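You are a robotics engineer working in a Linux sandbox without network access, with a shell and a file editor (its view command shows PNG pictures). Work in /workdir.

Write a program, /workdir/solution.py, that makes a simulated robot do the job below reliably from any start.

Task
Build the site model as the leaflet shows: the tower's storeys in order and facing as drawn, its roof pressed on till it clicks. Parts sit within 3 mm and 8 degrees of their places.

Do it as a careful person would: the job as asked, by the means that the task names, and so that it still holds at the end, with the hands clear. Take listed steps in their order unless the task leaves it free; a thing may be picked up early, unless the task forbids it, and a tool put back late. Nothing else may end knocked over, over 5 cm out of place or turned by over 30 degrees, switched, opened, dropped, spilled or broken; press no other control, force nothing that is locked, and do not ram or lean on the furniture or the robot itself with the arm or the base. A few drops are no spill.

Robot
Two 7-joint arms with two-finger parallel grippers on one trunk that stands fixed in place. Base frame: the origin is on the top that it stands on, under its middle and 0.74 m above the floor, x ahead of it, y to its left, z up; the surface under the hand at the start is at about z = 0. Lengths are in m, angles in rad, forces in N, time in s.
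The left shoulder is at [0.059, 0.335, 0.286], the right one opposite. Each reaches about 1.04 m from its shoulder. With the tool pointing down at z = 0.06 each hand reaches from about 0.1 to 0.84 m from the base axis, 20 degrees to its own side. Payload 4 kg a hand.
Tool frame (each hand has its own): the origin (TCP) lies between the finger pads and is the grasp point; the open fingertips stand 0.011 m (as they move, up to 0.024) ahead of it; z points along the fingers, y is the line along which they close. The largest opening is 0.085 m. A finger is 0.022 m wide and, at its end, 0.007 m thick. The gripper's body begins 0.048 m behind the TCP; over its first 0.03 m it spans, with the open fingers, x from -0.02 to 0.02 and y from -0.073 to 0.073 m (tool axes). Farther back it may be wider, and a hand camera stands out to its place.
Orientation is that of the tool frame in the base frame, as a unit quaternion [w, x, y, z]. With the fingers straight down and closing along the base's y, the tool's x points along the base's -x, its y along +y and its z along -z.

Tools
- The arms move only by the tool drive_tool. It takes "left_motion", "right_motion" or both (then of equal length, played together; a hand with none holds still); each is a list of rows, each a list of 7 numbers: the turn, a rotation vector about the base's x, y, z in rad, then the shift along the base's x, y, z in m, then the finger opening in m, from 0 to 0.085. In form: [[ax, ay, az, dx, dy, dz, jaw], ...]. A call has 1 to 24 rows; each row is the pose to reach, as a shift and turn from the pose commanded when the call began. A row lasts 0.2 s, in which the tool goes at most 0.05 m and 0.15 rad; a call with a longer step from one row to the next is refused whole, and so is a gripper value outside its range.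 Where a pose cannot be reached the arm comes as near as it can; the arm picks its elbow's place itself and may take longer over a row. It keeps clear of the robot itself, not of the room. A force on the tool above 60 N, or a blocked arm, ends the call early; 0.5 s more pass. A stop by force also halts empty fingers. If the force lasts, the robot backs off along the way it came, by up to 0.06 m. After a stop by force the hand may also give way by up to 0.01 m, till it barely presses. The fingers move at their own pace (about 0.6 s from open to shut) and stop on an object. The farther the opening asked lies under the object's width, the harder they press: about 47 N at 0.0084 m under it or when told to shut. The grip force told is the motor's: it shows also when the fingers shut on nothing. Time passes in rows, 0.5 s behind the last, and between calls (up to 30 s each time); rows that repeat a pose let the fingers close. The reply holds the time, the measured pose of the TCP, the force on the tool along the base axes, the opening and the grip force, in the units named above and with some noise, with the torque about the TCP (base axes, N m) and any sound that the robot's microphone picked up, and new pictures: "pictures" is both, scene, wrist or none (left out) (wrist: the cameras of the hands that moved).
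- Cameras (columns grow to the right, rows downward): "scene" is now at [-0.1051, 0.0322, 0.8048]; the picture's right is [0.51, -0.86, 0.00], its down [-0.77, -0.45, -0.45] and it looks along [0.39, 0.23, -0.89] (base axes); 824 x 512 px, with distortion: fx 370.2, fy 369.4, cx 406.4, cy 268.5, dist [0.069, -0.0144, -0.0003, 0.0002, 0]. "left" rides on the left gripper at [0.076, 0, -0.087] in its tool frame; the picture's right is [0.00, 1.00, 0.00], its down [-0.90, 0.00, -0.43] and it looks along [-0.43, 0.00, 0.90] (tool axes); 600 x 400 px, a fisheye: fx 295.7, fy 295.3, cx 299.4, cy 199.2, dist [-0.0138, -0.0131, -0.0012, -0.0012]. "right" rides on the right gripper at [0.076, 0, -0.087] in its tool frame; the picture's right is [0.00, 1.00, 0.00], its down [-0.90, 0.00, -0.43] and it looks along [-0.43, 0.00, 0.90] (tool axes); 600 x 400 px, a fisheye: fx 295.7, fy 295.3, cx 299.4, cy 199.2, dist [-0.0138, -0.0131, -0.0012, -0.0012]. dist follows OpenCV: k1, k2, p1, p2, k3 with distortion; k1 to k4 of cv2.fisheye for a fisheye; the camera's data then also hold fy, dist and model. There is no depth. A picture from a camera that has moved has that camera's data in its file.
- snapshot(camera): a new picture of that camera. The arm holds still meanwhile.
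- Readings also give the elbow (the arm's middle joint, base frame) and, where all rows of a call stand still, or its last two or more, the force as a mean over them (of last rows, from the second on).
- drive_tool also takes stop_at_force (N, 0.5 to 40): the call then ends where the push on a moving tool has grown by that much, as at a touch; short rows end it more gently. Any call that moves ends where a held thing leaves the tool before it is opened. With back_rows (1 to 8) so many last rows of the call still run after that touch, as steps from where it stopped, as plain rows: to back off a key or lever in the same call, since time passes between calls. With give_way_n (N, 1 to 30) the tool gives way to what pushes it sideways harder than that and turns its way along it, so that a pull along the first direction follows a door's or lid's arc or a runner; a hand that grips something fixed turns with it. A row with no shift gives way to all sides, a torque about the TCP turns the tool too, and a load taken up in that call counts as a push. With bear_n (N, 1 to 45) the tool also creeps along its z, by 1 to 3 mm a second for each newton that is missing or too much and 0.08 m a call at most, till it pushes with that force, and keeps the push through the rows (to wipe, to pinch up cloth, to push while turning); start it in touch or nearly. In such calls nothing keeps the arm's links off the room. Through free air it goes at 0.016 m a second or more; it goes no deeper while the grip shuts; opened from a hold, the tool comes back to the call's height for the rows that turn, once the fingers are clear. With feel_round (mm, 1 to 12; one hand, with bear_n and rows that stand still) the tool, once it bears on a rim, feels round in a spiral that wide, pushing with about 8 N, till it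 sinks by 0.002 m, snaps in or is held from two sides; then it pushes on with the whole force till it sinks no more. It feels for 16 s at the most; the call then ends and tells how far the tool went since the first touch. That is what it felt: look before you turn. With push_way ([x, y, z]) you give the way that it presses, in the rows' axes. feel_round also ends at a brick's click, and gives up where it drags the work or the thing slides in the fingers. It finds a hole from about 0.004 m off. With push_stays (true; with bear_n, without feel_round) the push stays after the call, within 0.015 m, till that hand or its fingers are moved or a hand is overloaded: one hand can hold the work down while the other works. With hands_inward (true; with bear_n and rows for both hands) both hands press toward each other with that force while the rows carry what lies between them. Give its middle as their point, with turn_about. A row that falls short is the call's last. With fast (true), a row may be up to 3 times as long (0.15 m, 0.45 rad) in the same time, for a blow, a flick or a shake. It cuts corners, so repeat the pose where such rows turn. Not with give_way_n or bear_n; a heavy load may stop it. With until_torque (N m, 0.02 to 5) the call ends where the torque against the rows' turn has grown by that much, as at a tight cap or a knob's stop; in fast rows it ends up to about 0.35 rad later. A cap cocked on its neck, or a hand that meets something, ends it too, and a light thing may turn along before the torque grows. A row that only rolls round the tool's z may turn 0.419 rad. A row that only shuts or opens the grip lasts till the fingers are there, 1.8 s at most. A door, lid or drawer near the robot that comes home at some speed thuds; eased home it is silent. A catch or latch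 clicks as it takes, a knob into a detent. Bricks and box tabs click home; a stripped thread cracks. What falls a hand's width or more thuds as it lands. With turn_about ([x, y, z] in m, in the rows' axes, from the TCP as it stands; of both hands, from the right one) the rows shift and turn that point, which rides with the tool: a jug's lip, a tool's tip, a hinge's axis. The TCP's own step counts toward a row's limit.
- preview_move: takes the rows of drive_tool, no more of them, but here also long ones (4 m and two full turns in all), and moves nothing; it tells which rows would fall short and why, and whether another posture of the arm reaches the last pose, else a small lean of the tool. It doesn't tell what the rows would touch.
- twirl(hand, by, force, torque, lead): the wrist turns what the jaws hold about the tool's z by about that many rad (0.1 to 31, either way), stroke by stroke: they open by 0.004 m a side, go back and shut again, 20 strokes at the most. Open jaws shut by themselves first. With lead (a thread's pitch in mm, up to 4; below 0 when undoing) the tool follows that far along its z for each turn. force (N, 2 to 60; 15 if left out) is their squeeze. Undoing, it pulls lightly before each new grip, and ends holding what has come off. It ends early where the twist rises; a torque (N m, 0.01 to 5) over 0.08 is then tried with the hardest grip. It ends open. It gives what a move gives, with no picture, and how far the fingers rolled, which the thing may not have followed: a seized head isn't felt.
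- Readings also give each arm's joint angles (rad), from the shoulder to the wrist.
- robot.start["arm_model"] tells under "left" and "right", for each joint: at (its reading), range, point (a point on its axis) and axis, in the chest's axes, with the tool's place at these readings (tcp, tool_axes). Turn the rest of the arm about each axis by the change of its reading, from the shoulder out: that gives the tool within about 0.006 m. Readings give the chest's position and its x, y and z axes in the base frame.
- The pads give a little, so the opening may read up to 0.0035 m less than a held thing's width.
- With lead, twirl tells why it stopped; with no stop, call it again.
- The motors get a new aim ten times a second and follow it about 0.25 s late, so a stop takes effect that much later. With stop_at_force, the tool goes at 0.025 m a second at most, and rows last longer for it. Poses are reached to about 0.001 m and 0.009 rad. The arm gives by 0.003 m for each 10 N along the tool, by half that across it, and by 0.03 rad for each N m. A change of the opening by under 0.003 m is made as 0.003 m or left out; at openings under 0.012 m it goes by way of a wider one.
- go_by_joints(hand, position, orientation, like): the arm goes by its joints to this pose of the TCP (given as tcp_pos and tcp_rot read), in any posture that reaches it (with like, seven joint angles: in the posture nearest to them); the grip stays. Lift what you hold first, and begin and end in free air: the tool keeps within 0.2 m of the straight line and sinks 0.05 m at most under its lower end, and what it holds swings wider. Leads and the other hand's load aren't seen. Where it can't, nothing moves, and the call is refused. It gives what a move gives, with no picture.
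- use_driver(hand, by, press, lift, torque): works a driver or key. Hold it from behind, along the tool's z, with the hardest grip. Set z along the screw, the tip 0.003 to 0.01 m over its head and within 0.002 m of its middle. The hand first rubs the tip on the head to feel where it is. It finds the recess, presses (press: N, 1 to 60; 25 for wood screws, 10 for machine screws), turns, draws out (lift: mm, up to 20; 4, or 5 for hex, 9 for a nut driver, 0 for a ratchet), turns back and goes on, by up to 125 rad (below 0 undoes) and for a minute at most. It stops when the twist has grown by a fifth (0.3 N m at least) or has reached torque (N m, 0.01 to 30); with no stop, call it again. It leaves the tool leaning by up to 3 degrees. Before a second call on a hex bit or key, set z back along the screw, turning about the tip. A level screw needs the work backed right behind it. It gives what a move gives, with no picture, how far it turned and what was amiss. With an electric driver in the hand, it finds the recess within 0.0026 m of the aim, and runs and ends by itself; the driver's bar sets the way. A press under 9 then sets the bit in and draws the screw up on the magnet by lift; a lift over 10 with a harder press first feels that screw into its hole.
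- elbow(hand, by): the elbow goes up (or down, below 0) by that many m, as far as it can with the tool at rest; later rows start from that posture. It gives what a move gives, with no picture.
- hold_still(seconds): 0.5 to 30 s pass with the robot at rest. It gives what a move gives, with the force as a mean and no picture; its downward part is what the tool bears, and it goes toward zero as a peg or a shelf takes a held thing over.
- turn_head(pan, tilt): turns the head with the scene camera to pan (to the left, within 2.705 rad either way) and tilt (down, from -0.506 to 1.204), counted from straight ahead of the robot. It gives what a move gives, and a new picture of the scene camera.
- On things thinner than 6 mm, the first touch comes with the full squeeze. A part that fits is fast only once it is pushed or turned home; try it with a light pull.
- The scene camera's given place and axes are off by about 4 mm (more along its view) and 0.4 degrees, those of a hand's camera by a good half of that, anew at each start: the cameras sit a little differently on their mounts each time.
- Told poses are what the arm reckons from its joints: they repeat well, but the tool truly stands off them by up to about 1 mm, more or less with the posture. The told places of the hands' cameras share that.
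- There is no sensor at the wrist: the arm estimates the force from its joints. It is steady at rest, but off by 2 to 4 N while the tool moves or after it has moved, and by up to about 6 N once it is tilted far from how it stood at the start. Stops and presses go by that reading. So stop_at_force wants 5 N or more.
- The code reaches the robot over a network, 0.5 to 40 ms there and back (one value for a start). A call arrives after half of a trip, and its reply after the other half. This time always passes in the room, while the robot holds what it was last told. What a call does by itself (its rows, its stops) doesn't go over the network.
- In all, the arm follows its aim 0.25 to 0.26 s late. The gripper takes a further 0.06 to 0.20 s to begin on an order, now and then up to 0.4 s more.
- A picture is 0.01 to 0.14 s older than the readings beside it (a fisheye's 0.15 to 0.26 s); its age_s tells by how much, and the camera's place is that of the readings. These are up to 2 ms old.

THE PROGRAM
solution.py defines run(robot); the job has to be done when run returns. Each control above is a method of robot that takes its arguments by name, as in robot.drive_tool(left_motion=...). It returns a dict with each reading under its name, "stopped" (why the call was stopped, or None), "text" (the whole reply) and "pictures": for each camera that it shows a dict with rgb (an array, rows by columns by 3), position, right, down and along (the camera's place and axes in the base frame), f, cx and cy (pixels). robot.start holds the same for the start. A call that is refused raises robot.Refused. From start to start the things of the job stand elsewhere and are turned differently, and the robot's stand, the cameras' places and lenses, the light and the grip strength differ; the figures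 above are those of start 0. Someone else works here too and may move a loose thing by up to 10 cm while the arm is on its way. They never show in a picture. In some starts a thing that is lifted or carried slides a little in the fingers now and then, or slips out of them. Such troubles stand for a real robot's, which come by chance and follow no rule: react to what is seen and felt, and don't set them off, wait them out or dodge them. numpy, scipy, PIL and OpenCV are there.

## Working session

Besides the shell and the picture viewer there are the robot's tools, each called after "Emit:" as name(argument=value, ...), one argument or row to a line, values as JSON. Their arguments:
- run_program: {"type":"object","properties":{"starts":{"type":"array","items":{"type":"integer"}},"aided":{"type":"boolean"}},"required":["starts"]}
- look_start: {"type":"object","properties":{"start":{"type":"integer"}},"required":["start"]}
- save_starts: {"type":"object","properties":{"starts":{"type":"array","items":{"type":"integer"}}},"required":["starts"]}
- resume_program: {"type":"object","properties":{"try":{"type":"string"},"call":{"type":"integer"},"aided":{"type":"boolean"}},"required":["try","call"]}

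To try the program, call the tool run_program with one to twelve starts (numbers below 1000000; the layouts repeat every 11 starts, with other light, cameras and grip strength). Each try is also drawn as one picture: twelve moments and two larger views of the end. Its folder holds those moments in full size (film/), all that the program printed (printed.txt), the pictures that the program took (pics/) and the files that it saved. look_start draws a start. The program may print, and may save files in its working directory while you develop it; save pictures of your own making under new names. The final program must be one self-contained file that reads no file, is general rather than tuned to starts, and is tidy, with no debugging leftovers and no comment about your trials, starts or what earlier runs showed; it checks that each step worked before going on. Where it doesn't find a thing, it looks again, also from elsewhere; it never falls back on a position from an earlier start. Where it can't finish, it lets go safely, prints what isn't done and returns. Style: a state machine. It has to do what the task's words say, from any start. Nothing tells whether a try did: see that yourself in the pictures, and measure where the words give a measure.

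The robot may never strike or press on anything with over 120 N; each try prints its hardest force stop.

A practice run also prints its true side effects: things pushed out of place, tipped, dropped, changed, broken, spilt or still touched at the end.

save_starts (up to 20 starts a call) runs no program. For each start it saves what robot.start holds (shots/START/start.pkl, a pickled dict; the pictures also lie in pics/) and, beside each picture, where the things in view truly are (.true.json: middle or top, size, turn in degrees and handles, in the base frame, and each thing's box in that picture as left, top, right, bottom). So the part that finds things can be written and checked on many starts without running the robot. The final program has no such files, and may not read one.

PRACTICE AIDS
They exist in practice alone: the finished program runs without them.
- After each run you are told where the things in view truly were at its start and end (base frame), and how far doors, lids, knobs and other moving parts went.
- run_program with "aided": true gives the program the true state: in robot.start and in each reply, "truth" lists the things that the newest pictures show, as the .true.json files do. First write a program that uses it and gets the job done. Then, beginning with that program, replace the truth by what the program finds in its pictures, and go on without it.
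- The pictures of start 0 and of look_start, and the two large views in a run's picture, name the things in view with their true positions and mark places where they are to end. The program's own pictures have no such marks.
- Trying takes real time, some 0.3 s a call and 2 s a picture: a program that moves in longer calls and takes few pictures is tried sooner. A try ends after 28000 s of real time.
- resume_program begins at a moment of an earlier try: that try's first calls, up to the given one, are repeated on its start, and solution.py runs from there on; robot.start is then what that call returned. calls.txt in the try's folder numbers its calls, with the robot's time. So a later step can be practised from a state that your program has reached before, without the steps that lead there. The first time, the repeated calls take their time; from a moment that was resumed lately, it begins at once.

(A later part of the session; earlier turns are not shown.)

```bash
cd /workdir && cat src/g_arm.py src/h_plan.py src/i_find.py
```

```text
# ------------------------------------------------------------------ the arm

class Chain:
    """The joints of one arm. All postures planned here keep the third joint at zero, elbow up."""

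    LOW = np.array([-2.6, -0.7, -0.1, 0.35, -2.2, 0.15, -2.85])
    HIGH = np.array([2.6, 1.6, 0.1, 2.46, 2.2, 1.95, 2.85])

    def __init__(self, model, chest):
        axes, points = np.array(model['axis'], float), np.array(model['point']) + chest
        tool = frame(np.array(model['tcp']) + chest, Rotation.from_matrix(np.array(model['tool_axes']).T).as_matrix())
        for joint in reversed(range(7)):
            undo = self._about(points[joint], unit(axes[joint]) * -model['at'][joint])
            points[joint:], axes[joint:], tool = carry(undo, points[joint:]), axes[joint:] @ undo[:3, :3].T, undo @ tool
        self.points, self.axes, self.tool = points, unit(axes), tool
        self.foot = points[0] * (1, 1, 0)

    @staticmethod
    def _about(point, vector):
        axes = turn(vector)
        return frame(point - axes @ point, axes)

    def forward(self, angles):
        """Tool poses, and the places of shoulder, elbow and wrist, for rows of joint angles."""
        pose, places = np.eye(4), []
        for joint, (point, axis) in enumerate(zip(self.points, self.axes)):
            pose = pose @ self._about(point, angles[:, joint, None] * axis)
            if joint % 2:
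                places.append(carry(pose, point))
        return pose @ self.tool, places

    def solve(self, tools):
        """Joint angles for tool poses, and how far (rad) they stay within the joints' ranges."""
        shoulder, elbow, wrist = self.points[[1, 3, 5]]
        upper, fore = elbow[2] - shoulder[2], wrist[2] - elbow[2]
        goal = carry(tools @ inverse(self.tool), wrist) - (*self.foot[:2], shoulder[2])
        out, aside = np.hypot(goal[:, 0], goal[:, 1]) + 1e-9, wrist[1] - self.foot[1]
        swing = np.arctan2(goal[:, 1], goal[:, 0]) - np.arcsin(np.clip(aside / out, -1, 1))
        bend = np.arccos(np.clip((out ** 2 + goal[:, 2] ** 2 - upper ** 2 - fore ** 2) / (2 * upper * fore), -1, 1))
        lean = np.arctan2(out, goal[:, 2]) - np.arctan2(fore * np.sin(bend), upper + fore * np.cos(bend))
        forearm = turn(swing[:, None] * Z) @ turn((lean + bend)[:, None] * Y)
        rest = np.swapaxes(forearm, 1, 2) @ tools[:, :3, :3] @ self.tool[:3, :3].T
        angles = np.c_[swing, lean, 0 * lean, bend, np.arctan2(rest[:, 1, 2], rest[:, 0, 2]),
                       np.arccos(np.clip(rest[:, 2, 2], -1, 1)), np.arctan2(rest[:, 2, 1], -rest[:, 2, 0])]
        angles[:, ::2] *= np.sign(self.axes[::2, 2])
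        return angles, np.delete(np.minimum(angles - self.LOW, self.HIGH - angles), 2, 1).min(1)

    def links(self, angles):
        """Upper arm, forearm and wrist as blocks: first all upper arms, then all forearms, then all wrists."""
        shoulder, elbow, wrist = self.forward(angles)[1]
        return Blocks.rod(shoulder, elbow, 0.055) + Blocks.rod(elbow, wrist, 0.055) + Blocks.rod(wrist, wrist, 0.068)

    def pedestal(self):
        shoulder = self.foot + Z * self.points[1, 2]
        return Blocks.rod(self.foot - 0.1 * Z, shoulder, 0.055) + Blocks.rod(shoulder, shoulder, 0.085)


def head_blocks():
    """The mast that bears the head."""
    return (Blocks.rod(-0.1 * Z, 0.035 * Z, 0.06) + Blocks.of((-115, 78), (-36, 36), (82, 118), 10)
            + Blocks.rod(0.1 * Z, np.array([-0.13, 0, 0.85]), 0.032))


class Room:
    """What one arm has to keep clear of: small things that it works among, and large ones that it only passes.

    The large ones are known less well, so the gaps to them count half. Shunned are tool poses that gave trouble.
    """

    def __init__(self, chain, small, large, shunned):
        self.chain, self.small, self.large, self.shunned = chain, small + chain.pedestal(), large, shunned

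    def around(self, angles, tools, hand, least):
        """The room around arm and hand in each posture; it is not worked out in full where it is under least."""
        room = self.chain.links(angles).gaps(self.large, 0.04).reshape(3, -1).min(0) / 2
        for blocks, obstacles, share in ((hand[:2], self.small, 1), (hand, self.large, 0.5), (hand[2:], self.small, 1)):
            live = room > least
            room[live] = np.minimum(room[live], share * clearance(blocks, tools[live], obstacles, 0.02 / share))
        return room

    def check(self, tools, hand, least=0.0):
        """For each tool pose: joint angles, their slack within the ranges, and the room around arm and hand."""
        angles, slack = self.chain.solve(tools)
        room, live = np.full(len(tools), -1.0), slack > 0
        if live.any():
            room[live] = self.around(angles[live], tools[live], hand, least)
        return angles, slack, room

    def route(self, now, start, goal, hand, headroom):
        """Legs of tool poses from start to goal that keep over the headroom except at the ends; or None."""
        ends = np.array([start, goal])
        angles = self.chain.solve(ends)[0]
        angles[0, 6] += 2 * np.pi * np.round((now[6] - angles[0, 6]) / (2 * np.pi))
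        end_room, end_low = self.around(angles, ends, hand, -1), lowest(hand, ends)

        def passable(postures):
            tools = self.chain.forward(postures)[0]
            away = tools[:, None, :3, 3] - ends[:, :3, 3]
            level = np.minimum(headroom, (end_low + 2 * np.linalg.norm(away[..., :2], axis=2)).min(1) - 3 * MM)
            needed = np.minimum(margin, (end_room + 0.15 * np.linalg.norm(away, axis=2)).min(1) - 1.5 * MM)
            return (lowest(hand, tools) > level).all() and (self.around(postures, tools, hand, needed) > needed).all()

        def joined(a, b):
            return passable(sweep(a, b, 0.12)) and passable(sweep(a, b, 0.02))

        waypoints = self.waypoints(angles, ends)
        room = self.around(waypoints, self.chain.forward(waypoints)[0], hand, 0.005)
        for margin in (0.018, 0.012, 0.005):
            way = connect(*angles, waypoints[room > np.minimum(margin, end_room.min())], joined)
            if way:
                legs = [self.chain.forward(sweep(a, b, 0.03)[1:])[0] for a, b in zip(way, way[1:])]
                legs[-1][-1] = goal
                return legs
        return None

    def waypoints(self, angles, ends):
        """Postures to try between two ends: first straight above them, then scattered more and more."""
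        random, count = np.random.default_rng(0), 300
        levels = ends[:, 2, 3].min() + np.arange(0.02, 0.2, 0.02)
        above = [shifted(end, Z * (level - end[2, 3])) for level in levels for end in ends if level > end[2, 3]]
        share = np.clip(random.uniform(-0.6, 1.6, (count, 1)), 0, 1)
        between = self.chain.forward(angles[0] + share * (angles[1] - angles[0]))[0]
        scatter = random.normal((0.3, 0, 0.8, 0, 0, 0), 1, (count, 6)) * np.linspace(0.02, 0.12, count)[:, None]
        scatter[::2, 3:] = 0
        scattered = frame(between[:, :3, 3] + scatter[:, :3], turn(3 * scatter[:, 3:]) @ between[:, :3, :3])
        postures, slack = self.chain.solve(np.concatenate([above, scattered]))
        return postures[slack > 0]


def connect(start, goal, waypoints, joined):
    """Grow a tree from each end until a waypoint joins both; give the way with its needless corners left out."""
    if joined(start, goal):
        return [start, goal]
    trees = [[start]], [[goal]]
    for point in waypoints:
        branches = [min(tree, key=lambda branch: np.linalg.norm(branch[-1] - point)) for tree in trees]
        reached = [joined(branch[-1], point) for branch in branches]
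        if all(reached):
            corners, way = branches[0][1:] + [point] + branches[1][::-1], [start]
            while corners:
                k = next(k for k in reversed(range(len(corners))) if k == 0 or joined(way[-1], corners[k]))
                way, corners = way + [corners[k]], corners[k + 1:]
            return way
        if any(reached):
            k = reached.index(True)
            trees[k].append(branches[k] + [point])
    return None


def sweep(start, goal, step):
    """Postures on the straight way between two, both included."""
    return np.linspace(start, goal, int(np.linalg.norm(goal - start) / step) + 2)


def line(start, goal, step=0.015):
    """Poses on the straight way from start to goal, both included."""
    change = difference(goal, start)
    share = np.linspace(0, 1, int(max(np.linalg.norm(change[:3]) / step, np.linalg.norm(change[3:]) / 0.06)) + 2)[:, None]
    return frame(start[:3, 3] + share * change[:3], turn(share * change[3:]) @ start[:3, :3])


# ------------------------------------------------------------------ choosing a grip

STEEPEST = 62 * DEG
FINGER_GAP, RELEASE_GAP, SQUEEZE = 6.5 * MM, 3.5 * MM, 7 * MM
HOVER, STRADDLE = 0.05, 0.013


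def opened(width, gap):
    return min(WIDEST, width + 2 * gap)


def holding_costs(room, poses, grips, widths, gap, rise=HOVER):
    """What it costs to hold a part at each pose by each grip, to open the fingers there by the gap and to rise."""
    tools = poses[:, None] @ grips
    costs = np.full(tools.shape[:2], np.inf)
    usable = (-tools[..., 2, 2] > np.cos(STEEPEST)) & (np.abs(tools[..., 2, 1]) < 0.55)
    for width in np.unique(widths):
        chosen = usable & (widths == width)
        if not chosen.any():
            continue
        low, shut = tools[chosen], hand_blocks(width)
        hand = shut[:1] + shut[2:3] + hand_blocks(opened(width, gap))
        slack, room_left = room.check(low, hand, 1.5 * MM)[1:]
        for height in np.linspace(rise, 0, int(rise / 0.055) + 2)[:-1]:
            live = room_left > 1.5 * MM
            if live.any():
                above = room.check(shifted(low[live], Z * height), hand, 1.5 * MM)
                slack[live], room_left[live] = np.minimum((slack[live], room_left[live]), above[1:])
        cost = (np.arccos(np.clip(-low[:, 2, 2], -1, 1)) ** 2 + 1.5 * ramp(slack, 0.2, 0)
                + 3 * ramp(room_left, 4 * MM, 1.5 * MM) + 1.2 * ramp(room_left, 15 * MM, 3 * MM))
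        for pose in room.shunned:
            cost += 4 * ((np.linalg.norm((low - pose)[:, :3, :3], axis=(1, 2)) < 0.5)
                         & (np.linalg.norm((low - pose)[:, :3, 3], axis=1) < 0.03))
        costs[chosen] = np.where(room_left > 1.5 * MM, cost, np.inf)
    return costs


def grip_costs(room, kind, pose, gap, rise=HOVER, here=None):
    """For each grip: its cost at the best of the pose's twins, and which twin that is."""
    twins = pose @ kind.twins
    costs = holding_costs(room, twins, *kind.grips[:2], gap, rise)
    usable = np.isfinite(costs)
    if here is not None and usable.any():
        costs[usable] += 0.15 * np.abs(room.chain.solve((twins[:, None] @ kind.grips[0])[usable])[0] - here).max(1)
    return costs.min(0), kind.twins[costs.argmin(0)]


def stage_costs(room, kind, stages, other_end, gap):
    """For each stage and grip: the cost of holding the part there, added to the grip's cost at its other end."""
    costs = np.full((len(stages), len(other_end)), np.inf)
    ways = np.c_[kind.grips[0][:, :3, 1:3].reshape(-1, 6).round(2), kind.grips[1]]
    bins = np.unique(ways, axis=0, return_inverse=True)[1].ravel()
    order = np.lexsort((other_end, bins))
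    rank = np.arange(len(order)) - np.searchsorted(bins[order], bins[order])
    rows = order[(rank < 6) & np.isfinite(other_end[order])]
    if len(rows):
        costs[:, rows] = holding_costs(room, stages, kind.grips[0][rows], kind.grips[1][rows], gap) + other_end[rows]
    return costs


def view_costs(kind):
    """How badly each grip lets the hand's camera see the part's foot."""
    grips = kind.grips[0]
    slant = np.arccos(unit(carry(grips, CAMERA) - kind.shape.middle)[:, 2])
    if kind.least_view:
        return np.where(slant > kind.least_view, ramp(slant, kind.least_view + 0.2, kind.least_view), np.inf)
    return 1.5 * ramp(slant, 60 * DEG, 90 * DEG)


# ------------------------------------------------------------------ finding things

def spots(views, colour, xs, ys, z, size):
    """Places on a level at which the views show a patch of a colour, the clearest first."""
    cell = 0.004
    grid = np.stack(np.meshgrid(np.arange(*xs, cell), np.arange(*ys, cell), [z], indexing='ij'), -1)[:, :, 0]
    shares = []
    for view in views:
        pixels = view.project(grid)
        share = cv2.GaussianBlur(view.read(view.paint(colour) * view.free(), pixels), (0, 0), 0.3 * size / cell)
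        shares.append(share)
    shares = np.sort(shares, axis=0)[::-1][:3]
    share = shares.mean(0).astype(np.float32)
    reach = int(size / cell) | 1
    peaks = (share == cv2.dilate(share, np.ones((reach, reach)))) & (shares[0] > 0.2)
    return grid[peaks][np.argsort(-share[peaks])]


def best_fits(views, shape, poses, covs, others=(), count=3, apart=0.25):
    """Fit the shape from the few poses whose colours agree best with the views; the best fit comes first."""
    agreed, _ = fill(views, shape, poses)
    fits, open_ = [], agreed > 0.6 * agreed.max()
    while open_.any() and len(fits) < count:
        k = np.argmax(np.where(open_, agreed, -np.inf))
        estimate = fit(views, shape, Estimate(poses[k], covs[k]), others)
        fits.append(rated(views, shape, estimate))
        open_ &= ((np.linalg.norm(poses[:, :3, :3] - poses[k, :3, :3], axis=(1, 2)) > apart)
                  | (np.abs(poses[:, 2, 3] - poses[k, 2, 3]) > 4 * MM))
    return fits


def rated(views, shape, estimate):
    agreed, possible = fill(views, shape, estimate.pose[None])
    estimate.agreed, estimate.colour = agreed[0], agreed[0] / max(possible[0], 1e-9)
    return estimate


def best_of(fits):
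    """The fit that explains the most colour and has its edges in the right places; in doubt, an upright one."""
    most = max([estimate.agreed for estimate in fits] + [1e-9])
    return max(fits, key=lambda each: each.match + 0.6 * each.agreed / most + 0.15 * each.upright, default=None)


def find_plate(views, shape, others=()):
    """The plate, wherever the views show it, or None."""
    fits = []
    for spot in spots(views, 'river', (-0.1, 0.8), (-0.8, 0.8), PLATE_TOP, 0.1)[:5]:
        bearings = turn(np.arange(0, 360, 10)[:, None] * DEG * Z)
        offsets = box(np.arange(-60, 61, 10), (-6, 4, 14), (0,)) * MM
        poses = frame(spot + offsets @ np.swapaxes(bearings, 1, 2), bearings[:, None]).reshape(-1, 4, 4)
        covs = np.broadcast_to(spread((8, 8, 4), (0.7, 0.7, 4)), (len(poses), 6, 6))
        fits += best_fits(views, shape, poses, covs, others, count=1)
    best = best_of(fits)
    return best if best and best.match > 0.3 and best.colour > 0.3 and best.support > 30 else None


class Bench:
    """The table with the board and the plate on it, and what stands around them."""

    LEAN = 28 * DEG
    STRIPS = np.arange(-0.5, 0.51, 0.1)

    def __init__(self, plate):
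        self.plate = plate
        self.board = plate.pose @ frame(np.array([37, 0, -PLATE_SIZE[2]]) * MM)
        self.feet = np.full(len(self.STRIPS), BOARD_SIZE[0] / 2 * MM + 0.025)

    @property
    def table(self):
        return self.board[2, 3] - BOARD_SIZE[2] * MM

    def _leaflet_frames(self, feet, strip):
        return self.board @ frame(np.stack(np.broadcast_arrays(feet, strip, -BOARD_SIZE[2] * MM), 1), turn(Y * self.LEAN))

    def off_plate(self, point):
        """How far a point lies beyond the plate's edge, as seen from above."""
        return (np.abs(carry(inverse(self.plate.pose), point)[:2]) - np.array(PLATE_SIZE[:2]) / 2 * MM).max()

    def off_board(self, points):
        """How far points lie beyond the board's edges, along its x and y."""
        return np.abs(carry(inverse(self.board), points)[..., :2]) - np.array(BOARD_SIZE[:2]) / 2 * MM

    def measure(self, views, others):
        self.board = fit(views, board_shape(), Estimate(self.board, spread((8, 8, 0.3), (0.05, 0.05, 2))), others).pose
        self._measure_leaflets(views)

    def _measure_leaflets(self, views):
        """Find, strip by strip, at which distance the print on the leaning leaflets agrees between the views."""
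        feet = BOARD_SIZE[0] / 2 * MM + np.arange(0.01, 0.16, 0.002)
        sheet = box((0,), np.linspace(-0.05, 0.05, 26), np.linspace(0.01, 0.17, 36))
        prints = [cv2.GaussianBlur(view.rgb.min(2), (0, 0), 1.5) - cv2.GaussianBlur(view.rgb.min(2), (0, 0), 8)
                  for view in views]
        found = np.full(len(self.STRIPS), np.inf)
        for k, strip in enumerate(self.STRIPS):
            points = carry(self._leaflet_frames(feet, strip), sheet)
            pixels = [view.project(points) for view in views]
            seen = [view.read(view.free(), at) for view, at in zip(views, pixels)]
            ink = [view.read(image, at) for view, image, at in zip(views, prints, pixels)]
            agreement, weight = np.zeros(len(feet)), 0.0
            for a, b in combinations(range(len(views)), 2):
                both = seen[a] * seen[b]
                if both.mean() > 0.3:
                    agreement += both.mean() * (both * ink[a] * ink[b]).sum(1) / np.sqrt(
                        (both * ink[a] ** 2).sum(1) * (both * ink[b] ** 2).sum(1) + 1e-6)
                    weight += both.mean()
            if weight and agreement.max() / weight > 0.4:
                found[k] = feet[np.argmax(agreement)]
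        if np.isfinite(found).any():
            self.feet = np.where(np.isfinite(found), found, found.min())

    def open_ground(self, point):
        """Whether a part could lie there: not in a leaflet's picture, nor beyond the trays."""
        x, y, _ = carry(inverse(self.board), point)
        return abs(y) < 0.56 and x < self.feet[np.argmin(np.abs(self.STRIPS - y))]

    def supports(self, point):
        """What a part near a point may rest on: (its lean, the height of its lowest point, whether that is sure)."""
        level = np.eye(3)
        on_plate, beyond, local = self.off_plate(point), self.off_board(point), carry(inverse(self.board), point)
        options = [(level, self.plate.pose[2, 3] + 3 * MM, False)] if on_plate < 0.012 else []
        if on_plate > -0.02 and beyond.max() < 0.015:
            options.append((level, self.board[2, 3], True))
        if on_plate > -0.02 and beyond.max() > -0.015:
            options.append((level, self.table, True))
        for k in np.flatnonzero((beyond > -0.015) & (beyond.max() < 0.045) & (on_plate > -0.02)):
            edge = np.cross(Z, self.board[:3, k] * np.sign(local[k]))
            options += [(turn(edge * lean * DEG), self.table, False) for lean in (11, 22)]
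        return options

    def sunk(self, points):
        """How deep a body, given by points on its edges, lies in table or board; below 0 it floats."""
        in_board = np.minimum(self.board[2, 3] - points[:, 2], -self.off_board(points).max(1))
        return np.maximum(self.table - points[:, 2], in_board).max()

    def small_blocks(self):
        blocks = (Blocks.of((-900, 900), (-1200, 1200), (-100, -BOARD_SIZE[2]))
                  + Blocks.of((-125, 125), (-330, 330), (-BOARD_SIZE[2], 0)))
        for y in (-165, -220, -275):
            blocks += Blocks.of((-105, -90), (y - 8, y + 8), (0, 9.5))
        return blocks.at(self.board) + plate_blocks().at(self.plate.pose)

    def large_blocks(self):
        """The leaflets, the trays and the side walls."""
        blocks = Blocks.of((-7, 60), (-55, 55), (-30, 312)).at(self._leaflet_frames(self.feet, self.STRIPS))
        for side in (-1, 1):
            blocks += Blocks.of((-10, 400), (side * 490, side * 760), (-20, 62), 0, self.board)
            blocks += Blocks.of((-600, 600), (side * 765, side * 900), (-20, 1500), 0, self.board)
        return blocks


def find_part(views, kind, spot, bench, others, guesses=()):
    """The part of a kind that the views show near a spot, or None. Guesses are estimates to try as well."""
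    fits = [rated(views, kind.shape, fit(views, kind.shape, guess, others)) for guess in guesses]
    offsets = box(np.arange(-15, 16, 5), np.arange(-15, 16, 5), (0,)) * MM
    for rests in (kind.rests[:1], kind.rests[1:]):
        poses, covs = [], []
        for rest, (lean, floor, sure) in product(rests, bench.supports(spot)):
            upright = rest[2, 2] > 0.99
            if upright and not kind.steady and lean[2, 2] < 1:
                continue
            bearings = np.arange(0, 360 / len(kind.twins) if upright else 360, 10 if upright else 15)
            axes = lean @ turn(bearings[:, None] * DEG * Z) @ rest
            poses.append(kind.lying(axes[:, None], *(spot + offsets).T[:2], floor).reshape(-1, 4, 4))
            cov = spread((4, 4, 1), (1, 1, 7)) if sure and upright else spread((4, 4, 3), (7, 7, 8))
            covs.append(np.broadcast_to(cov, (len(poses[-1]), 6, 6)))
        fits += best_fits(views, kind.shape, np.concatenate(poses), np.concatenate(covs), others, count=5)
        best = best_of(fits)
        if best and best.match > 0.66 and best.colour > 0.55:
            break
    best = best and settled(views, kind.shape, best, bench, others)
    return best if best and best.match > 0.42 and best.colour > 0.3 and best.support > 8 else None


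def settled(views, shape, estimate, bench, others):
    """One picture tells distance poorly: let the part rest on its support, if that fits about as well."""
    middle, sunk = carry(estimate.pose, shape.middle), bench.sunk(carry(estimate.pose, shape.edge_at))
    if abs(sunk) < MM or bench.off_plate(middle) < 0:
        return estimate
    sight = unit(middle - views[0].eye)
    resting = Estimate(shifted(estimate.pose, sight * sunk / min(sight[2], -0.5)), spread((2, 2, 0.3), (1, 1, 3)))
    again = rated(views, shape, fit(views, shape, resting, others))
    return again if again.match > estimate.match - 0.15 else estimate
```

```bash
cd /workdir && cat src/j_drive.py src/k_site.py
```

```text
# ------------------------------------------------------------------ driving an arm

class Trouble(Exception):
    """A step did not go as planned."""


class Slipped(Trouble):
    """The part has left the fingers."""


class Arm:
    """One arm with its hand and camera. Moves are given as poses of the tool in the base frame.

    The joints move in small steps, so the tool stands a little off its aim, differently after each call.
    Rows are therefore counted from base, the mean of what the last short moves have shown.
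    """

    def __init__(self, robot, name):
        self.robot, self.name, self.reading = robot, name, robot.start
        self.chain = Chain(robot.start['arm_model'][name], np.array(robot.start['chest position']))
        self.jaw = min(self.opening, WIDEST)
        self.mount, self.calibrated = np.eye(4), False
        self.held, self.shunned, self.snapped = None, [], False
        self.base, self.samples = self.tool, 1

    def read(self, what):
        return self.reading[f'{self.name}_{what}']

    @property
    def tool(self):
        return frame(self.read('tcp_pos'), Rotation.from_quat(np.roll(self.read('tcp_rot'), -1)).as_matrix())

    @property
    def angles(self):
        return np.array(self.read('joint angles'))

    @property
    def opening(self):
        return self.read('opening')

    def holds(self, width):
        return -4 * MM < self.opening - width < 3 * MM and self.read('grip_force') > 5

    def off(self, pose):
        return np.linalg.norm((pose - self.tool)[:3, 3])

    def view(self, picture):
        return View(picture, self.mount, (hand_shape(min(self.opening, WIDEST)), self.tool))

    def look(self):
        return self.view(self.robot.snapshot(camera=self.name)['pictures'][self.name])

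    def play(self, poses, **options):
        """One call of drive_tool through the poses. Tells why it stopped early, if it did."""
        rows = [[*map(float, np.roll(difference(pose, self.base), 3)), float(self.jaw)] for pose in poses]
        short = self.off(poses[-1]) < 0.03
        self.reading = self.robot.drive_tool(**{f'{self.name}_motion': rows}, **options)
        stopped = self.reading['stopped']
        self.samples = min(self.samples + 1, 4) if short and not stopped and self.off(poses[-1]) < 1.5 * MM else 1
        self.base = nudged(poses[-1], difference(self.tool, poses[-1]) / self.samples)
        self.snapped |= any(sound in str(self.reading.get('heard')) for sound in ('snap', 'click'))
        if self.held and stopped and 'left the tool' in stopped:
            raise Slipped('the part slipped out of the fingers')
        return stopped

    def rows(self, legs, step):
        """The legs of a way, cut into rows no longer than step, with a pause at each corner."""
        rows, last = [], self.tool
        for leg in legs:
            leg = np.concatenate([line(a, b, step / 4) for a, b in zip([last, *leg], leg)])
            count = len(rows)
            for pose, following in zip(leg, leg[1:]):
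                change = difference(following, last)
                if np.linalg.norm(change[:3]) > step or np.linalg.norm(change[3:]) > 0.14:
                    rows.append(pose)
                    last = pose
            last = leg[-1]
            rows += [last] * (1 + (len(rows) > count))
        return rows

    def follow(self, legs, step=0.04):
        """Move through free air along the legs, each a row of poses, and come to rest."""
        rows = self.rows(legs, step) + [legs[-1][-1]]
        while rows:
            batch = self.rows([rows[:1]], step)[:-1] + rows[:22]
            stopped = self.play(batch[:24])
            rows = rows[22 - max(0, len(batch) - 24):]
            miss = difference(batch[:24][-1], self.tool)
            if stopped or np.linalg.norm(miss[:3]) > 8 * MM or np.linalg.norm(miss[3:]) > 4 * DEG:
                raise Trouble(f'the {self.name} arm did not get through ({stopped or "it fell short"})')

    def go(self, goal, step=0.02):
        self.follow([goal[None]], step)

    def rise(self, height):
        """Straight up, as far as the arm can."""
        if height > 0:
            self.play(line(self.tool, shifted(self.tool, Z * height), 0.012))

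    def feel(self, goal, force, step=0.005):
        """Move straight to the goal, but stop at a touch and ease off. Tells whether it touched."""
        way = line(self.tool, goal, max(step, self.off(goal) / 21))[1:]
        if self.play(way[-24:], stop_at_force=force):
            return True
        pressing = self.off(goal) > 2 * MM
        if pressing:
            self.play([shifted(self.tool, np.clip((self.tool - goal)[:3, 3], -6 * MM, 6 * MM))] * 2)
        return pressing

    def raise_elbow(self):
        """The elbow wanders as the arm moves: bring it back up, where the plans have it."""
        planned = self.chain.solve(self.tool[None])[0][0]
        if abs(self.angles[2]) > 0.35 and planned[1] * np.sign(self.angles[1]) > 0.12:
            self.reading = self.robot.elbow(hand=self.name, by=0.3)
            self.base, self.samples = self.tool, 1

    def unwind(self):
        """Go up, and from there by the joints into a posture that lies well within their ranges."""
        self.rise(min(0.36 - self.tool[2, 3], 0.27))
        goal = frame(self.chain.foot + (0.3, 0, 0.45), turn(X * np.pi))
        self.reading = self.robot.go_by_joints(
            hand=self.name, position=goal[:3, 3].tolist(), like=self.chain.solve(goal[None])[0][0].tolist(),
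            orientation=np.roll(Rotation.from_matrix(goal[:3, :3]).as_quat(), 1).tolist())
        self.base, self.samples = self.tool, 1

    def set_jaw(self, opening):
        self.jaw = float(np.clip(opening, 0, WIDEST))
        self.play([self.base] * 2)


# ------------------------------------------------------------------ what is known

class Thing:
    """One part. Its estimate is told in the tool frame while an arm holds it; place is set once it is built in."""

    def __init__(self, kind, estimate):
        self.kind, self.estimate = kind, estimate
        self.holder = self.gripped = self.place = None
        self.regrips, self.examined = 0, False


class Site:
    """The bench and the parts on it, as far as the pictures have shown them."""

    def __init__(self, chains):
        self.kinds, self.steps, self.plate_shape = make_kinds(), leaflet_steps(), plate_shape()
        self.posts = [(chain.pedestal()[:1].shape(), np.eye(4)) for chain in chains]
        self.bench, self.things = None, []

    def pose_of(self, thing):
        if thing.place:
            return self.bench.plate.pose @ thing.place.pose
        return thing.holder.tool @ thing.estimate.pose if thing.holder else thing.estimate.pose

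    def middle_of(self, thing):
        return carry(self.pose_of(thing), thing.kind.shape.middle)

    def bodies(self, without=None):
        """All that may hide something else from a camera."""
        plate = [] if without is self.bench else [(self.plate_shape, self.bench.plate.pose)]
        return plate + [(thing.kind.shape, self.pose_of(thing)) for thing in self.things if thing is not without]

    def open_places(self):
        """The places that are still empty, step by step."""
        filled = [thing.place for thing in self.things]
        return list(filter(None, ([place for place in step if place not in filled] for step in self.steps)))

    def loose(self, name=None):
        return [thing for thing in self.things
                if not thing.place and not thing.holder and (name is None or thing.kind is self.kinds[name])]

    def seat_under(self, thing, pose):
        """The empty place in which, or right over which, the thing is at this pose; or None."""
        for place in (place for step in self.open_places() for place in step if self.kinds[place.kind] is thing.kind):
            off = (pose - self.bench.plate.pose @ place.pose)[:3, 3]
            if np.linalg.norm(off[:2]) < 7 * MM and off[2] < place.entry:
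                return place
        return None

    def lacking(self, name):
        """Of how many parts of a kind the whereabouts are not known."""
        wanted = sum(place.kind == name for step in self.steps for place in step)
        return wanted - sum(thing.kind is self.kinds[name] for thing in self.things)

    def sight_plate(self, view, doubt=spread((2, 2, 0.8), (0.2, 0.2, 1))):
        """The plate as this view shows it, or None. It is loose, so it is sought anew if it has moved."""
        others, known = self.bodies(self.bench), self.bench.plate
        estimate = fit([view], self.plate_shape, Estimate(known.pose, doubt), others)
        if estimate.match < 0.55:
            found = find_plate([view], self.plate_shape, others)
            if found:
                again = fit([view], self.plate_shape, Estimate(levelled(found.pose, known.pose[2, 3]), doubt), others)
                estimate = max(estimate, again, key=lambda each: each.support)
        if estimate.match < 0.45 or estimate.support < 25:
            return None
        self.bench.plate = Estimate(levelled(estimate.pose, known.pose[2, 3]), known.cov)
        return estimate

    def nearest(self, views, point, count=3):
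        """The few views that show a point best."""
        around = point + box((-0.015, 0.015), (-0.015, 0.015), (0,))
        worth = [(view.read(view.free(), view.project(around)) * ~view.blocked(around, self.posts)).mean() ** 2
                 / np.linalg.norm(view.eye - point) for view in views]
        return [views[k] for k in np.argsort(worth)[::-1][:count] if worth[k] >= 0.4 * max(worth)]

    def hunt(self, views):
        """Look in the views for all parts whose whereabouts are not known; the white ones last."""
        for name in sorted(self.kinds, key=lambda name: self.kinds[name].colour == 'white'):
            if self.lacking(name):
                fits = sorted(self._candidates(name, views), key=lambda estimate: -estimate.match - estimate.colour)
                self.things += [Thing(self.kinds[name], estimate) for estimate in fits[:self.lacking(name)]]

    def _candidates(self, name, views):
        """Fits of a kind at the patches of its colour; a white part gives itself away by terrace or windows."""
        kind, bench = self.kinds[name], self.bench
        x, y, z = bench.board[:3, 3]
        white, fits = kind.colour == 'white', []
        taken = [self.middle_of(thing) for thing in self.things if white or thing.kind is kind]
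        for colour, size in ([('lime', 0.02), ('dark', 0.03)] if white else [(kind.colour, 0.03)]):
            tried = 0
            for spot in spots(views, colour, (x - 0.48, x + 0.3), (y - 0.56, y + 0.56), z + 0.015, size):
                if tried >= 8 or sum(estimate.match > 0.66 for estimate in fits) >= self.lacking(name):
                    break
                if (not bench.open_ground(spot) or (colour == 'lime' and bench.off_plate(spot) < 5 * MM)
                        or any(np.linalg.norm((spot - middle)[:2]) < (0.032 if white else 0.022) for middle in taken)):
                    continue
                tried += 1
                estimate = find_part(self.nearest(views, spot), kind, spot, bench, self.bodies())
                if estimate:
                    middle = carry(estimate.pose, kind.shape.middle)
                    if all(np.linalg.norm(middle - other) > 0.02 for other in taken):
                        fits.append(estimate)
                        taken.append(middle)
        return fits

    def sight(self, thing, views, guesses=()):
        """Bring a loose thing's pose up to date from views, or forget the thing. Tells whether it was there."""
        kind, known = thing.kind, thing.estimate
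        estimate = find_part(views, kind, self.middle_of(thing), self.bench, self.bodies(thing),
                             [known.loosened(spread(1, 2)), *guesses])
        if estimate is None:
            self.things.remove(thing)
            return False
        seat = self.seat_under(thing, estimate.pose)
        if seat and not kind.steady and estimate.upright:
            estimate = self.socketed(thing, views, self.bench.plate.pose @ seat.pose)
        twins = estimate.pose @ kind.twins
        estimate.pose = twins[np.argmin(np.linalg.norm((twins - known.pose)[:, :3, :3], axis=(1, 2)))]
        thing.estimate = estimate
        return True

    def confirm(self, thing, view):
        """Sharpen a loose thing's pose on a view from close by. Tells whether it lies as it was thought to."""
        estimate = fit([view], thing.kind.shape, thing.estimate.loosened(spread(0.7, 1)), self.bodies(thing))
        if estimate.match > 0.36:
            thing.estimate = estimate
        return thing.estimate is estimate

    def shows(self, view, thing):
        """Whether a view has a good look at the spot where a thing is thought to be."""
        points = carry(self.pose_of(thing), thing.kind.shape.skin_at[::8])
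        visible = view.read(view.free(), view.project(points)) * ~view.blocked(points, self.bodies(thing) + self.posts)
        return visible.mean() > 0.8 and np.linalg.norm(view.eye - self.middle_of(thing)) < 0.3

    def review(self, view, without=None):
        """Check the loose things that a view shows well, and look for those that are gone."""
        for thing in self.loose():
            if thing is not without and self.shows(view, thing):
                still = fit([view], thing.kind.shape, Estimate(thing.estimate.pose, spread(2, 2)), self.bodies(thing))
                if still.match < 0.45:
                    self.sight(thing, [view])
        self.hunt([view])

    def sight_held(self, thing, view):
        """The held thing as a view shows it. It counts as having slid in the fingers only if that fits much better."""
        tool, shape, others = thing.holder.tool, thing.kind.shape, self.bodies(thing)
        estimate = fit([view], shape, thing.estimate.moved(tool).loosened(spread((0, 0, 0.8), 0)), others)
        if estimate.match < 0.8:
            pad = Z * (fingertip(thing.holder.opening) - 10 * MM)
            cov = Estimate(np.eye(4), spread((2.5, 1, 2.5), (1, 4, 1))).moved(tool).cov
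            for angles in ((0,), (-10, 10, -22, 22)):
                swings = [tool @ frame(pad, turn(Y * angle * DEG)) @ frame(-pad) @ thing.gripped for angle in angles]
                slid = max((fit([view], shape, Estimate(shifted(pose, -Z * drop * MM), cov), others)
                            for pose in swings for drop in (0, 4, 9)), key=lambda each: each.match * each.support)
                if slid.match > estimate.match + 0.12 and slid.support > estimate.support:
                    estimate = slid
                    thing.estimate = slid.loosened(spread(0.3, 0.3)).moved(inverse(tool))
        return estimate

    def socketed(self, thing, views, seat):
        """A tree as it stands in a socket, where all that it can do is lean."""
        leans = frame(axes=turn(np.array([0 * X, X, -X, Y, -Y]) * 10 * DEG))
        return max((fit(views, thing.kind.shape, Estimate(pose, spread((0.4, 0.4, 0.7), (4, 4, 1))), self.bodies(thing))
                    for pose in seat @ leans), key=lambda each: each.support)

    def in_place(self, thing, view):
        """Whether a view shows a built-in thing sitting at its place."""
        seat = (self.sight_plate(view) or self.bench.plate).pose @ thing.place.pose
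        if thing.kind.steady:
            estimate = fit([view], thing.kind.shape, Estimate(seat, spread(1.2, 1.5)), self.bodies(thing))
        else:
            estimate = self.socketed(thing, [view], seat)
        off = difference(estimate.pose, seat)
        off[2] -= np.clip(off[2], 0, thing.place.proud)
        return (estimate.match > 0.5 and estimate.support > 8
                and np.linalg.norm(off[:3]) < 2.5 * MM and np.linalg.norm(off[3:]) < 4.5 * DEG)

    def unbuild(self, thing, view):
        """A thing is not at its place after all: it is caught on the way there, or lies somewhere else."""
        pose, entry = self.pose_of(thing), thing.place.entry
        thing.estimate, thing.place = Estimate(pose, spread(2, 4)), None
        self.sight(thing, [view], [Estimate(shifted(pose, Z * height), spread(2, 3))
                                   for height in np.arange(4 * MM, entry + 4 * MM, 4 * MM)])
        self.hunt([view])
```

```bash
cd /workdir && cat src/l_crew.py
```

```text
# ------------------------------------------------------------------ both arms

class Move:
    """One carry of a thing: by which arm and grip, from which twin of its pose, with what gap beside it, and where to.

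    The goal is told in the plate's frame if there is a place, else in the base frame.
    """

    def __init__(self, thing, arm, index, twin, gap, place, goal, cost):
        self.thing, self.kind, self.arm, self.gap, self.cost = thing, thing.kind, arm, gap, cost
        self.grip, self.width = thing.kind.grips[0][index], thing.kind.grips[1][index]
        self.twin, self.place, self.goal = twin, place, goal

    @property
    def pick(self):
        return self.thing.estimate.pose @ self.twin @ self.grip


def cheapest(moves):
    return min(moves, key=lambda move: move.cost)


class Crew:
    """The two arms, of which one works while the other is parked: their ways, their views and their grips."""

    HEADROOM = 0.068
    SWITCH = 1.2

    def __init__(self, robot):
        self.arms = [Arm(robot, name) for name in ('left', 'right')]
        self.site = Site([arm.chain for arm in self.arms])
        self.arm = None

    def other(self, arm):
        return self.arms[arm is self.arms[0]]

    def room(self, arm, *without):
        """The room for an arm. While it is not the working arm, the one that is counts as parked."""
        site, other = self.site, self.other(arm)
        tool, angles = other.tool, other.angles[None]
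        if other is self.arm:
            tool = self.parking(other)
            angles = other.chain.solve(tool[None])[0]
        small = site.bench.small_blocks() if site.bench else Blocks.of((-2000, 2000), (-2000, 2000), (-100, 0))
        for thing in site.things:
            if thing not in without and not thing.holder:
                small += thing.kind.blocks.at(site.pose_of(thing))
        large = (head_blocks() + other.chain.pedestal() + other.chain.links(angles).at(np.eye(4), 0.015)
                 + Blocks.of((-100, 100), (-80, 80), (-310, 25), 50, tool))
        return Room(arm.chain, small, large + site.bench.large_blocks() if site.bench else large, arm.shunned)

    def route(self, arm, goal, jaw):
        """A clear way for the hand, with what it holds, while its fingers go to a new opening; or None."""
        hand = hand_blocks(min(arm.opening, WIDEST))
        if arm.held:
            hand += arm.held.kind.blocks.at(arm.held.estimate.pose)
        elif abs(jaw - arm.opening) > 5 * MM:
            hand += hand_blocks(jaw)[:12]
        return self.room(arm).route(arm.angles, arm.tool, goal, hand, self.HEADROOM if self.site.bench else 0.2)

    def travel(self, arm, goal, jaw=None):
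        """Take the hand to a pose in free air. Tells whether there was a way."""
        arm.raise_elbow()
        if abs(arm.angles[2]) > 1.7:
            arm.unwind()
        legs = self.route(arm, goal, jaw or arm.jaw)
        if legs:
            arm.jaw = jaw or arm.jaw
            arm.follow(legs, 0.03 if arm.held else 0.045)
        return bool(legs)

    def parking(self, arm):
        """A pose high up and to the arm's own side, as far as the walls allow."""
        foot = arm.chain.foot
        middle = self.site.bench.board[1, 3] if self.site.bench else -foot[1]
        aside = np.clip(1.7 * foot[1], middle - 0.62, middle + 0.62) - foot[1]
        bearing = np.arcsin(aside / 0.3)
        return frame(foot + (0.3 * np.cos(bearing), aside, 0.45), turn(Z * bearing) @ turn(X * np.pi))

    def park(self, arm):
        goal = self.parking(arm)
        if np.linalg.norm(difference(goal, arm.tool)[:3]) > 0.02 and not self.travel(arm, goal):
            raise Trouble(f'the {arm.name} arm has no clear way to park')

    def use(self, arm):
        """Make this arm the working one, with its camera calibrated. Gives the views that this took."""
        if arm is not self.arm:
            self.park(self.other(arm))
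            self.arm = arm
        return [] if arm.calibrated else self.calibrate_camera()

    def look_at(self, point, distance, bearing=None, slant=0.0):
        """A view of a point from above, or at about that slant, in a list; it is empty if the hand cannot get there.

        bearing, counted from the arm's own direction, is the side of the hand on which the camera should be.
        """
        arm, room = self.arm, self.room(self.arm)
        yaw, pitch, roll = box(np.arange(-180, 180, 15), np.arange(-45, 31, 15), (-20, 0, 20)).T * DEG
        axes = turn(yaw[:, None] * Z) @ turn(pitch[:, None] * Y) @ turn((roll + np.pi)[:, None] * X)
        sight = axes @ unit(np.array([-0.3, 0, 0.95]))
        tools = frame(point - distance * sight - axes @ CAMERA, axes)
        angles, slack, room_left = room.check(tools, hand_blocks(WIDEST), 0.014)
        cost = (3 * (np.arccos(-sight[:, 2]) - slant) ** 2 + ramp(slack, 0.3, 0) + np.abs(roll)
                + 0.25 * np.abs(angles - arm.chain.solve(arm.tool[None])[0]).max(1))
        if bearing is not None:
            cost += 2 * (1 - np.cos(yaw - bearing - np.arctan2(*(point - arm.chain.foot)[1::-1])))
        cost[(room_left < 0.014) | (tools[:, 2, 3] < self.HEADROOM + 0.025)] = np.inf
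        for k in np.argsort(cost)[:4]:
            if np.isfinite(cost[k]) and self.travel(arm, tools[k], WIDEST):
                return [arm.look()]
        return []

    def calibrate_camera(self):
        """Look at the plate from three sides to learn how the working arm's camera sits on its mount."""
        arm, site = self.arm, self.site
        views, fits = [], []
        side = np.sign(np.cross(site.bench.plate.pose[:3, 3] - arm.chain.foot, arm.tool[:3, 0])[2]) or 1
        for bearing, distance in ((1.7, 0.3), (0, 0.27), (-1.7, 0.3), (-0.8, 0.34), (0.8, 0.34)):
            for view in self.look_at(site.bench.plate.pose[:3, 3], distance, side * bearing) if len(views) < 3 else []:
                if site.sight_plate(view, spread(5, 2)):
                    views.append(view)
                    fits.append(site.sight_plate(view, spread(5, 2)))
        if len(views) < 2 or not all(fits):
            raise Trouble('the plate is not in sight')
        arm.mount, pose = calibrate(views, fits)
        arm.calibrated = True
        site.bench.plate = Estimate(levelled(pose, pose[2, 3]), spread(0.5, 0.1))
        for view in views:
            view.remount(arm.mount)
        return views

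    def picks(self, arm, thing, gap):
        """For each grip what it costs this arm to take the thing by it, and from which twin of its pose."""
        here = arm.chain.solve(arm.tool[None])[0]
        cost, twins = grip_costs(self.room(arm, thing), thing.kind, thing.estimate.pose, gap, here=here)
        return cost + thing.kind.grips[2] + self.SWITCH * (arm is not self.arm), twins

    def plan(self, things, places, gap):
        """The best move toward filling the hardest of the places, by way of a regrip if need be; or None."""
        kind, plate = things[0].kind, self.site.bench.plate.pose
        puts, moves = {place: {} for place in places}, {place: [] for place in places}
        for arm in (self.arm, self.other(self.arm)):
            room, picks = self.room(arm, *things), [self.picks(arm, thing, gap) for thing in things]
            for place in places:
                cost, goals = grip_costs(room, kind, plate @ place.pose, RELEASE_GAP, max(HOVER, place.entry + 0.02))
                put = cost + view_costs(kind)
                puts[place][arm] = put + kind.grips[2]
                for thing, (pick, twins) in zip(things, picks):
                    k = np.argmin(pick + put)
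                    moves[place].append(Move(thing, arm, k, twins[k], gap, place, place.pose @ goals[k], pick[k] + put[k]))
            best = max((cheapest(moves[place]) for place in places), key=lambda move: move.cost)
            if best.cost < 3.5:
                break
        if best.cost > 6 and np.isfinite(list(puts[best.place].values())).any():
            best = cheapest([best] + [move for thing in things for move in self.regrips(thing, gap, puts[best.place])])
        return best if np.isfinite(best.cost) else None

    def clearing(self, things, places):
        """A move that takes a loose part away from beside the things or their places; or None."""
        site = self.site
        needed = [site.middle_of(thing) for thing in things] + [(site.bench.plate.pose @ at.pose)[:3, 3] for at in places]
        away = {other: np.linalg.norm(site.middle_of(other) - needed, axis=1).min()
                for other in site.loose() if other not in things}
        for other in sorted(away, key=away.get):
            if away[other] < 0.12:
                move = cheapest(self.regrips(other, RELEASE_GAP, {}))
                if np.isfinite(move.cost):
                    return move
        return None

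    def pressing(self, roof):
        """An arm, and a tool pose in the roof's frame that sets its fingertips on both sides of the mast."""
        yaw, pitch, _ = box(np.arange(0, 360, 90), np.arange(-32, 33, 8), (0,)).T * DEG
        axes = turn(yaw[:, None] * Z) @ turn(pitch[:, None] * Y) @ turn(X * np.pi)
        edges = 11 * MM * np.sign(pitch)[:, None] * X + fingertip(STRADDLE) * Z
        tools = frame(ROOF_TOP * MM * Z - np.einsum('nij,nj->ni', axes, edges), axes)
        pose = self.site.pose_of(roof)
        for arm in (self.arm, self.other(self.arm)):
            costs = holding_costs(self.room(arm, roof), pose[None], tools, np.full(len(tools), STRADDLE), 0)[0]
            costs += 0.15 * np.abs(arm.chain.solve(pose @ tools)[0] - arm.angles).max(1)
            if np.isfinite(costs.min()):
                return arm, tools[np.argmin(costs)]
        raise Trouble('there is no way to press the roof')

    def regrips(self, thing, gap, puts):
        """For each arm the best move that sets a thing down on a free spot, from where it can be taken better."""
        kind, tips = thing.kind, (90, 110) if thing.estimate.pose[2, 2] < -0.85 else (28, 90)
        stages = self.stages(thing, () if thing.estimate.upright else tips)
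        upward = stages[:, 2, 2]
        onward = np.where(upward > 0.85, 30.0, 40.0)
        for arm, put in puts.items():
            costs = stage_costs(self.room(arm, thing), kind, stages, put, FINGER_GAP)
            onward = np.minimum(onward, costs.min(1) + self.SWITCH * (arm is not self.arm))
        onward += 4 * (upward < 0.99)
        for arm in self.arms:
            pick, twins = self.picks(arm, thing, gap)
            total = stage_costs(self.room(arm, thing), kind, stages, pick, RELEASE_GAP) + onward[:, None]
            stage, k = np.unravel_index(np.argmin(total), total.shape)
            yield Move(thing, arm, k, twins[k], gap, None, stages[stage], total[stage, k] + 1.5 + thing.regrips)

    def stages(self, thing, tips):
        """Poses of a thing on a free, level spot that lies well for both arms: upright, and tipped by these degrees.

        Let go on an edge, it settles on the nearest face.
        """
        bench, kind = self.site.bench, thing.kind
        points = carry(bench.board, box(np.arange(-185, 126, 10), np.arange(-400, 401, 10), (0,)) * MM)
        beyond = bench.off_board(points).max(1)
        points[beyond > 0, 2] = bench.table
        points = points[np.abs(beyond) > 0.75 * kind.shape.radius + 5 * MM]
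        room, probes = self.room(self.arm, thing), Blocks.rod(points + 0.02 * Z, points + 0.02 * Z, 0)
        free = np.minimum(probes.gaps(room.small[2:], 0.11), probes.gaps(room.large, 0.2) - 0.06)
        reach = np.linalg.norm(points[:, None, :2] - [arm.chain.foot[:2] for arm in self.arms], axis=2)
        spot = points[np.argmax(free - 0.3 * np.abs(reach.min(1) - 0.36) - 0.5 * np.maximum(reach.max(1) - 0.68, 0))]
        bearings = turn(np.arange(0, 360, 15)[:, None] * DEG * Z)
        rests = [turn(tip * DEG * axis) for tip in tips if kind.steady or tip > 45 for axis in (X, -X, Y, -Y)]
        return np.concatenate([kind.lying(bearings @ rest, *spot) for rest in (np.eye(3), *rests)])
```

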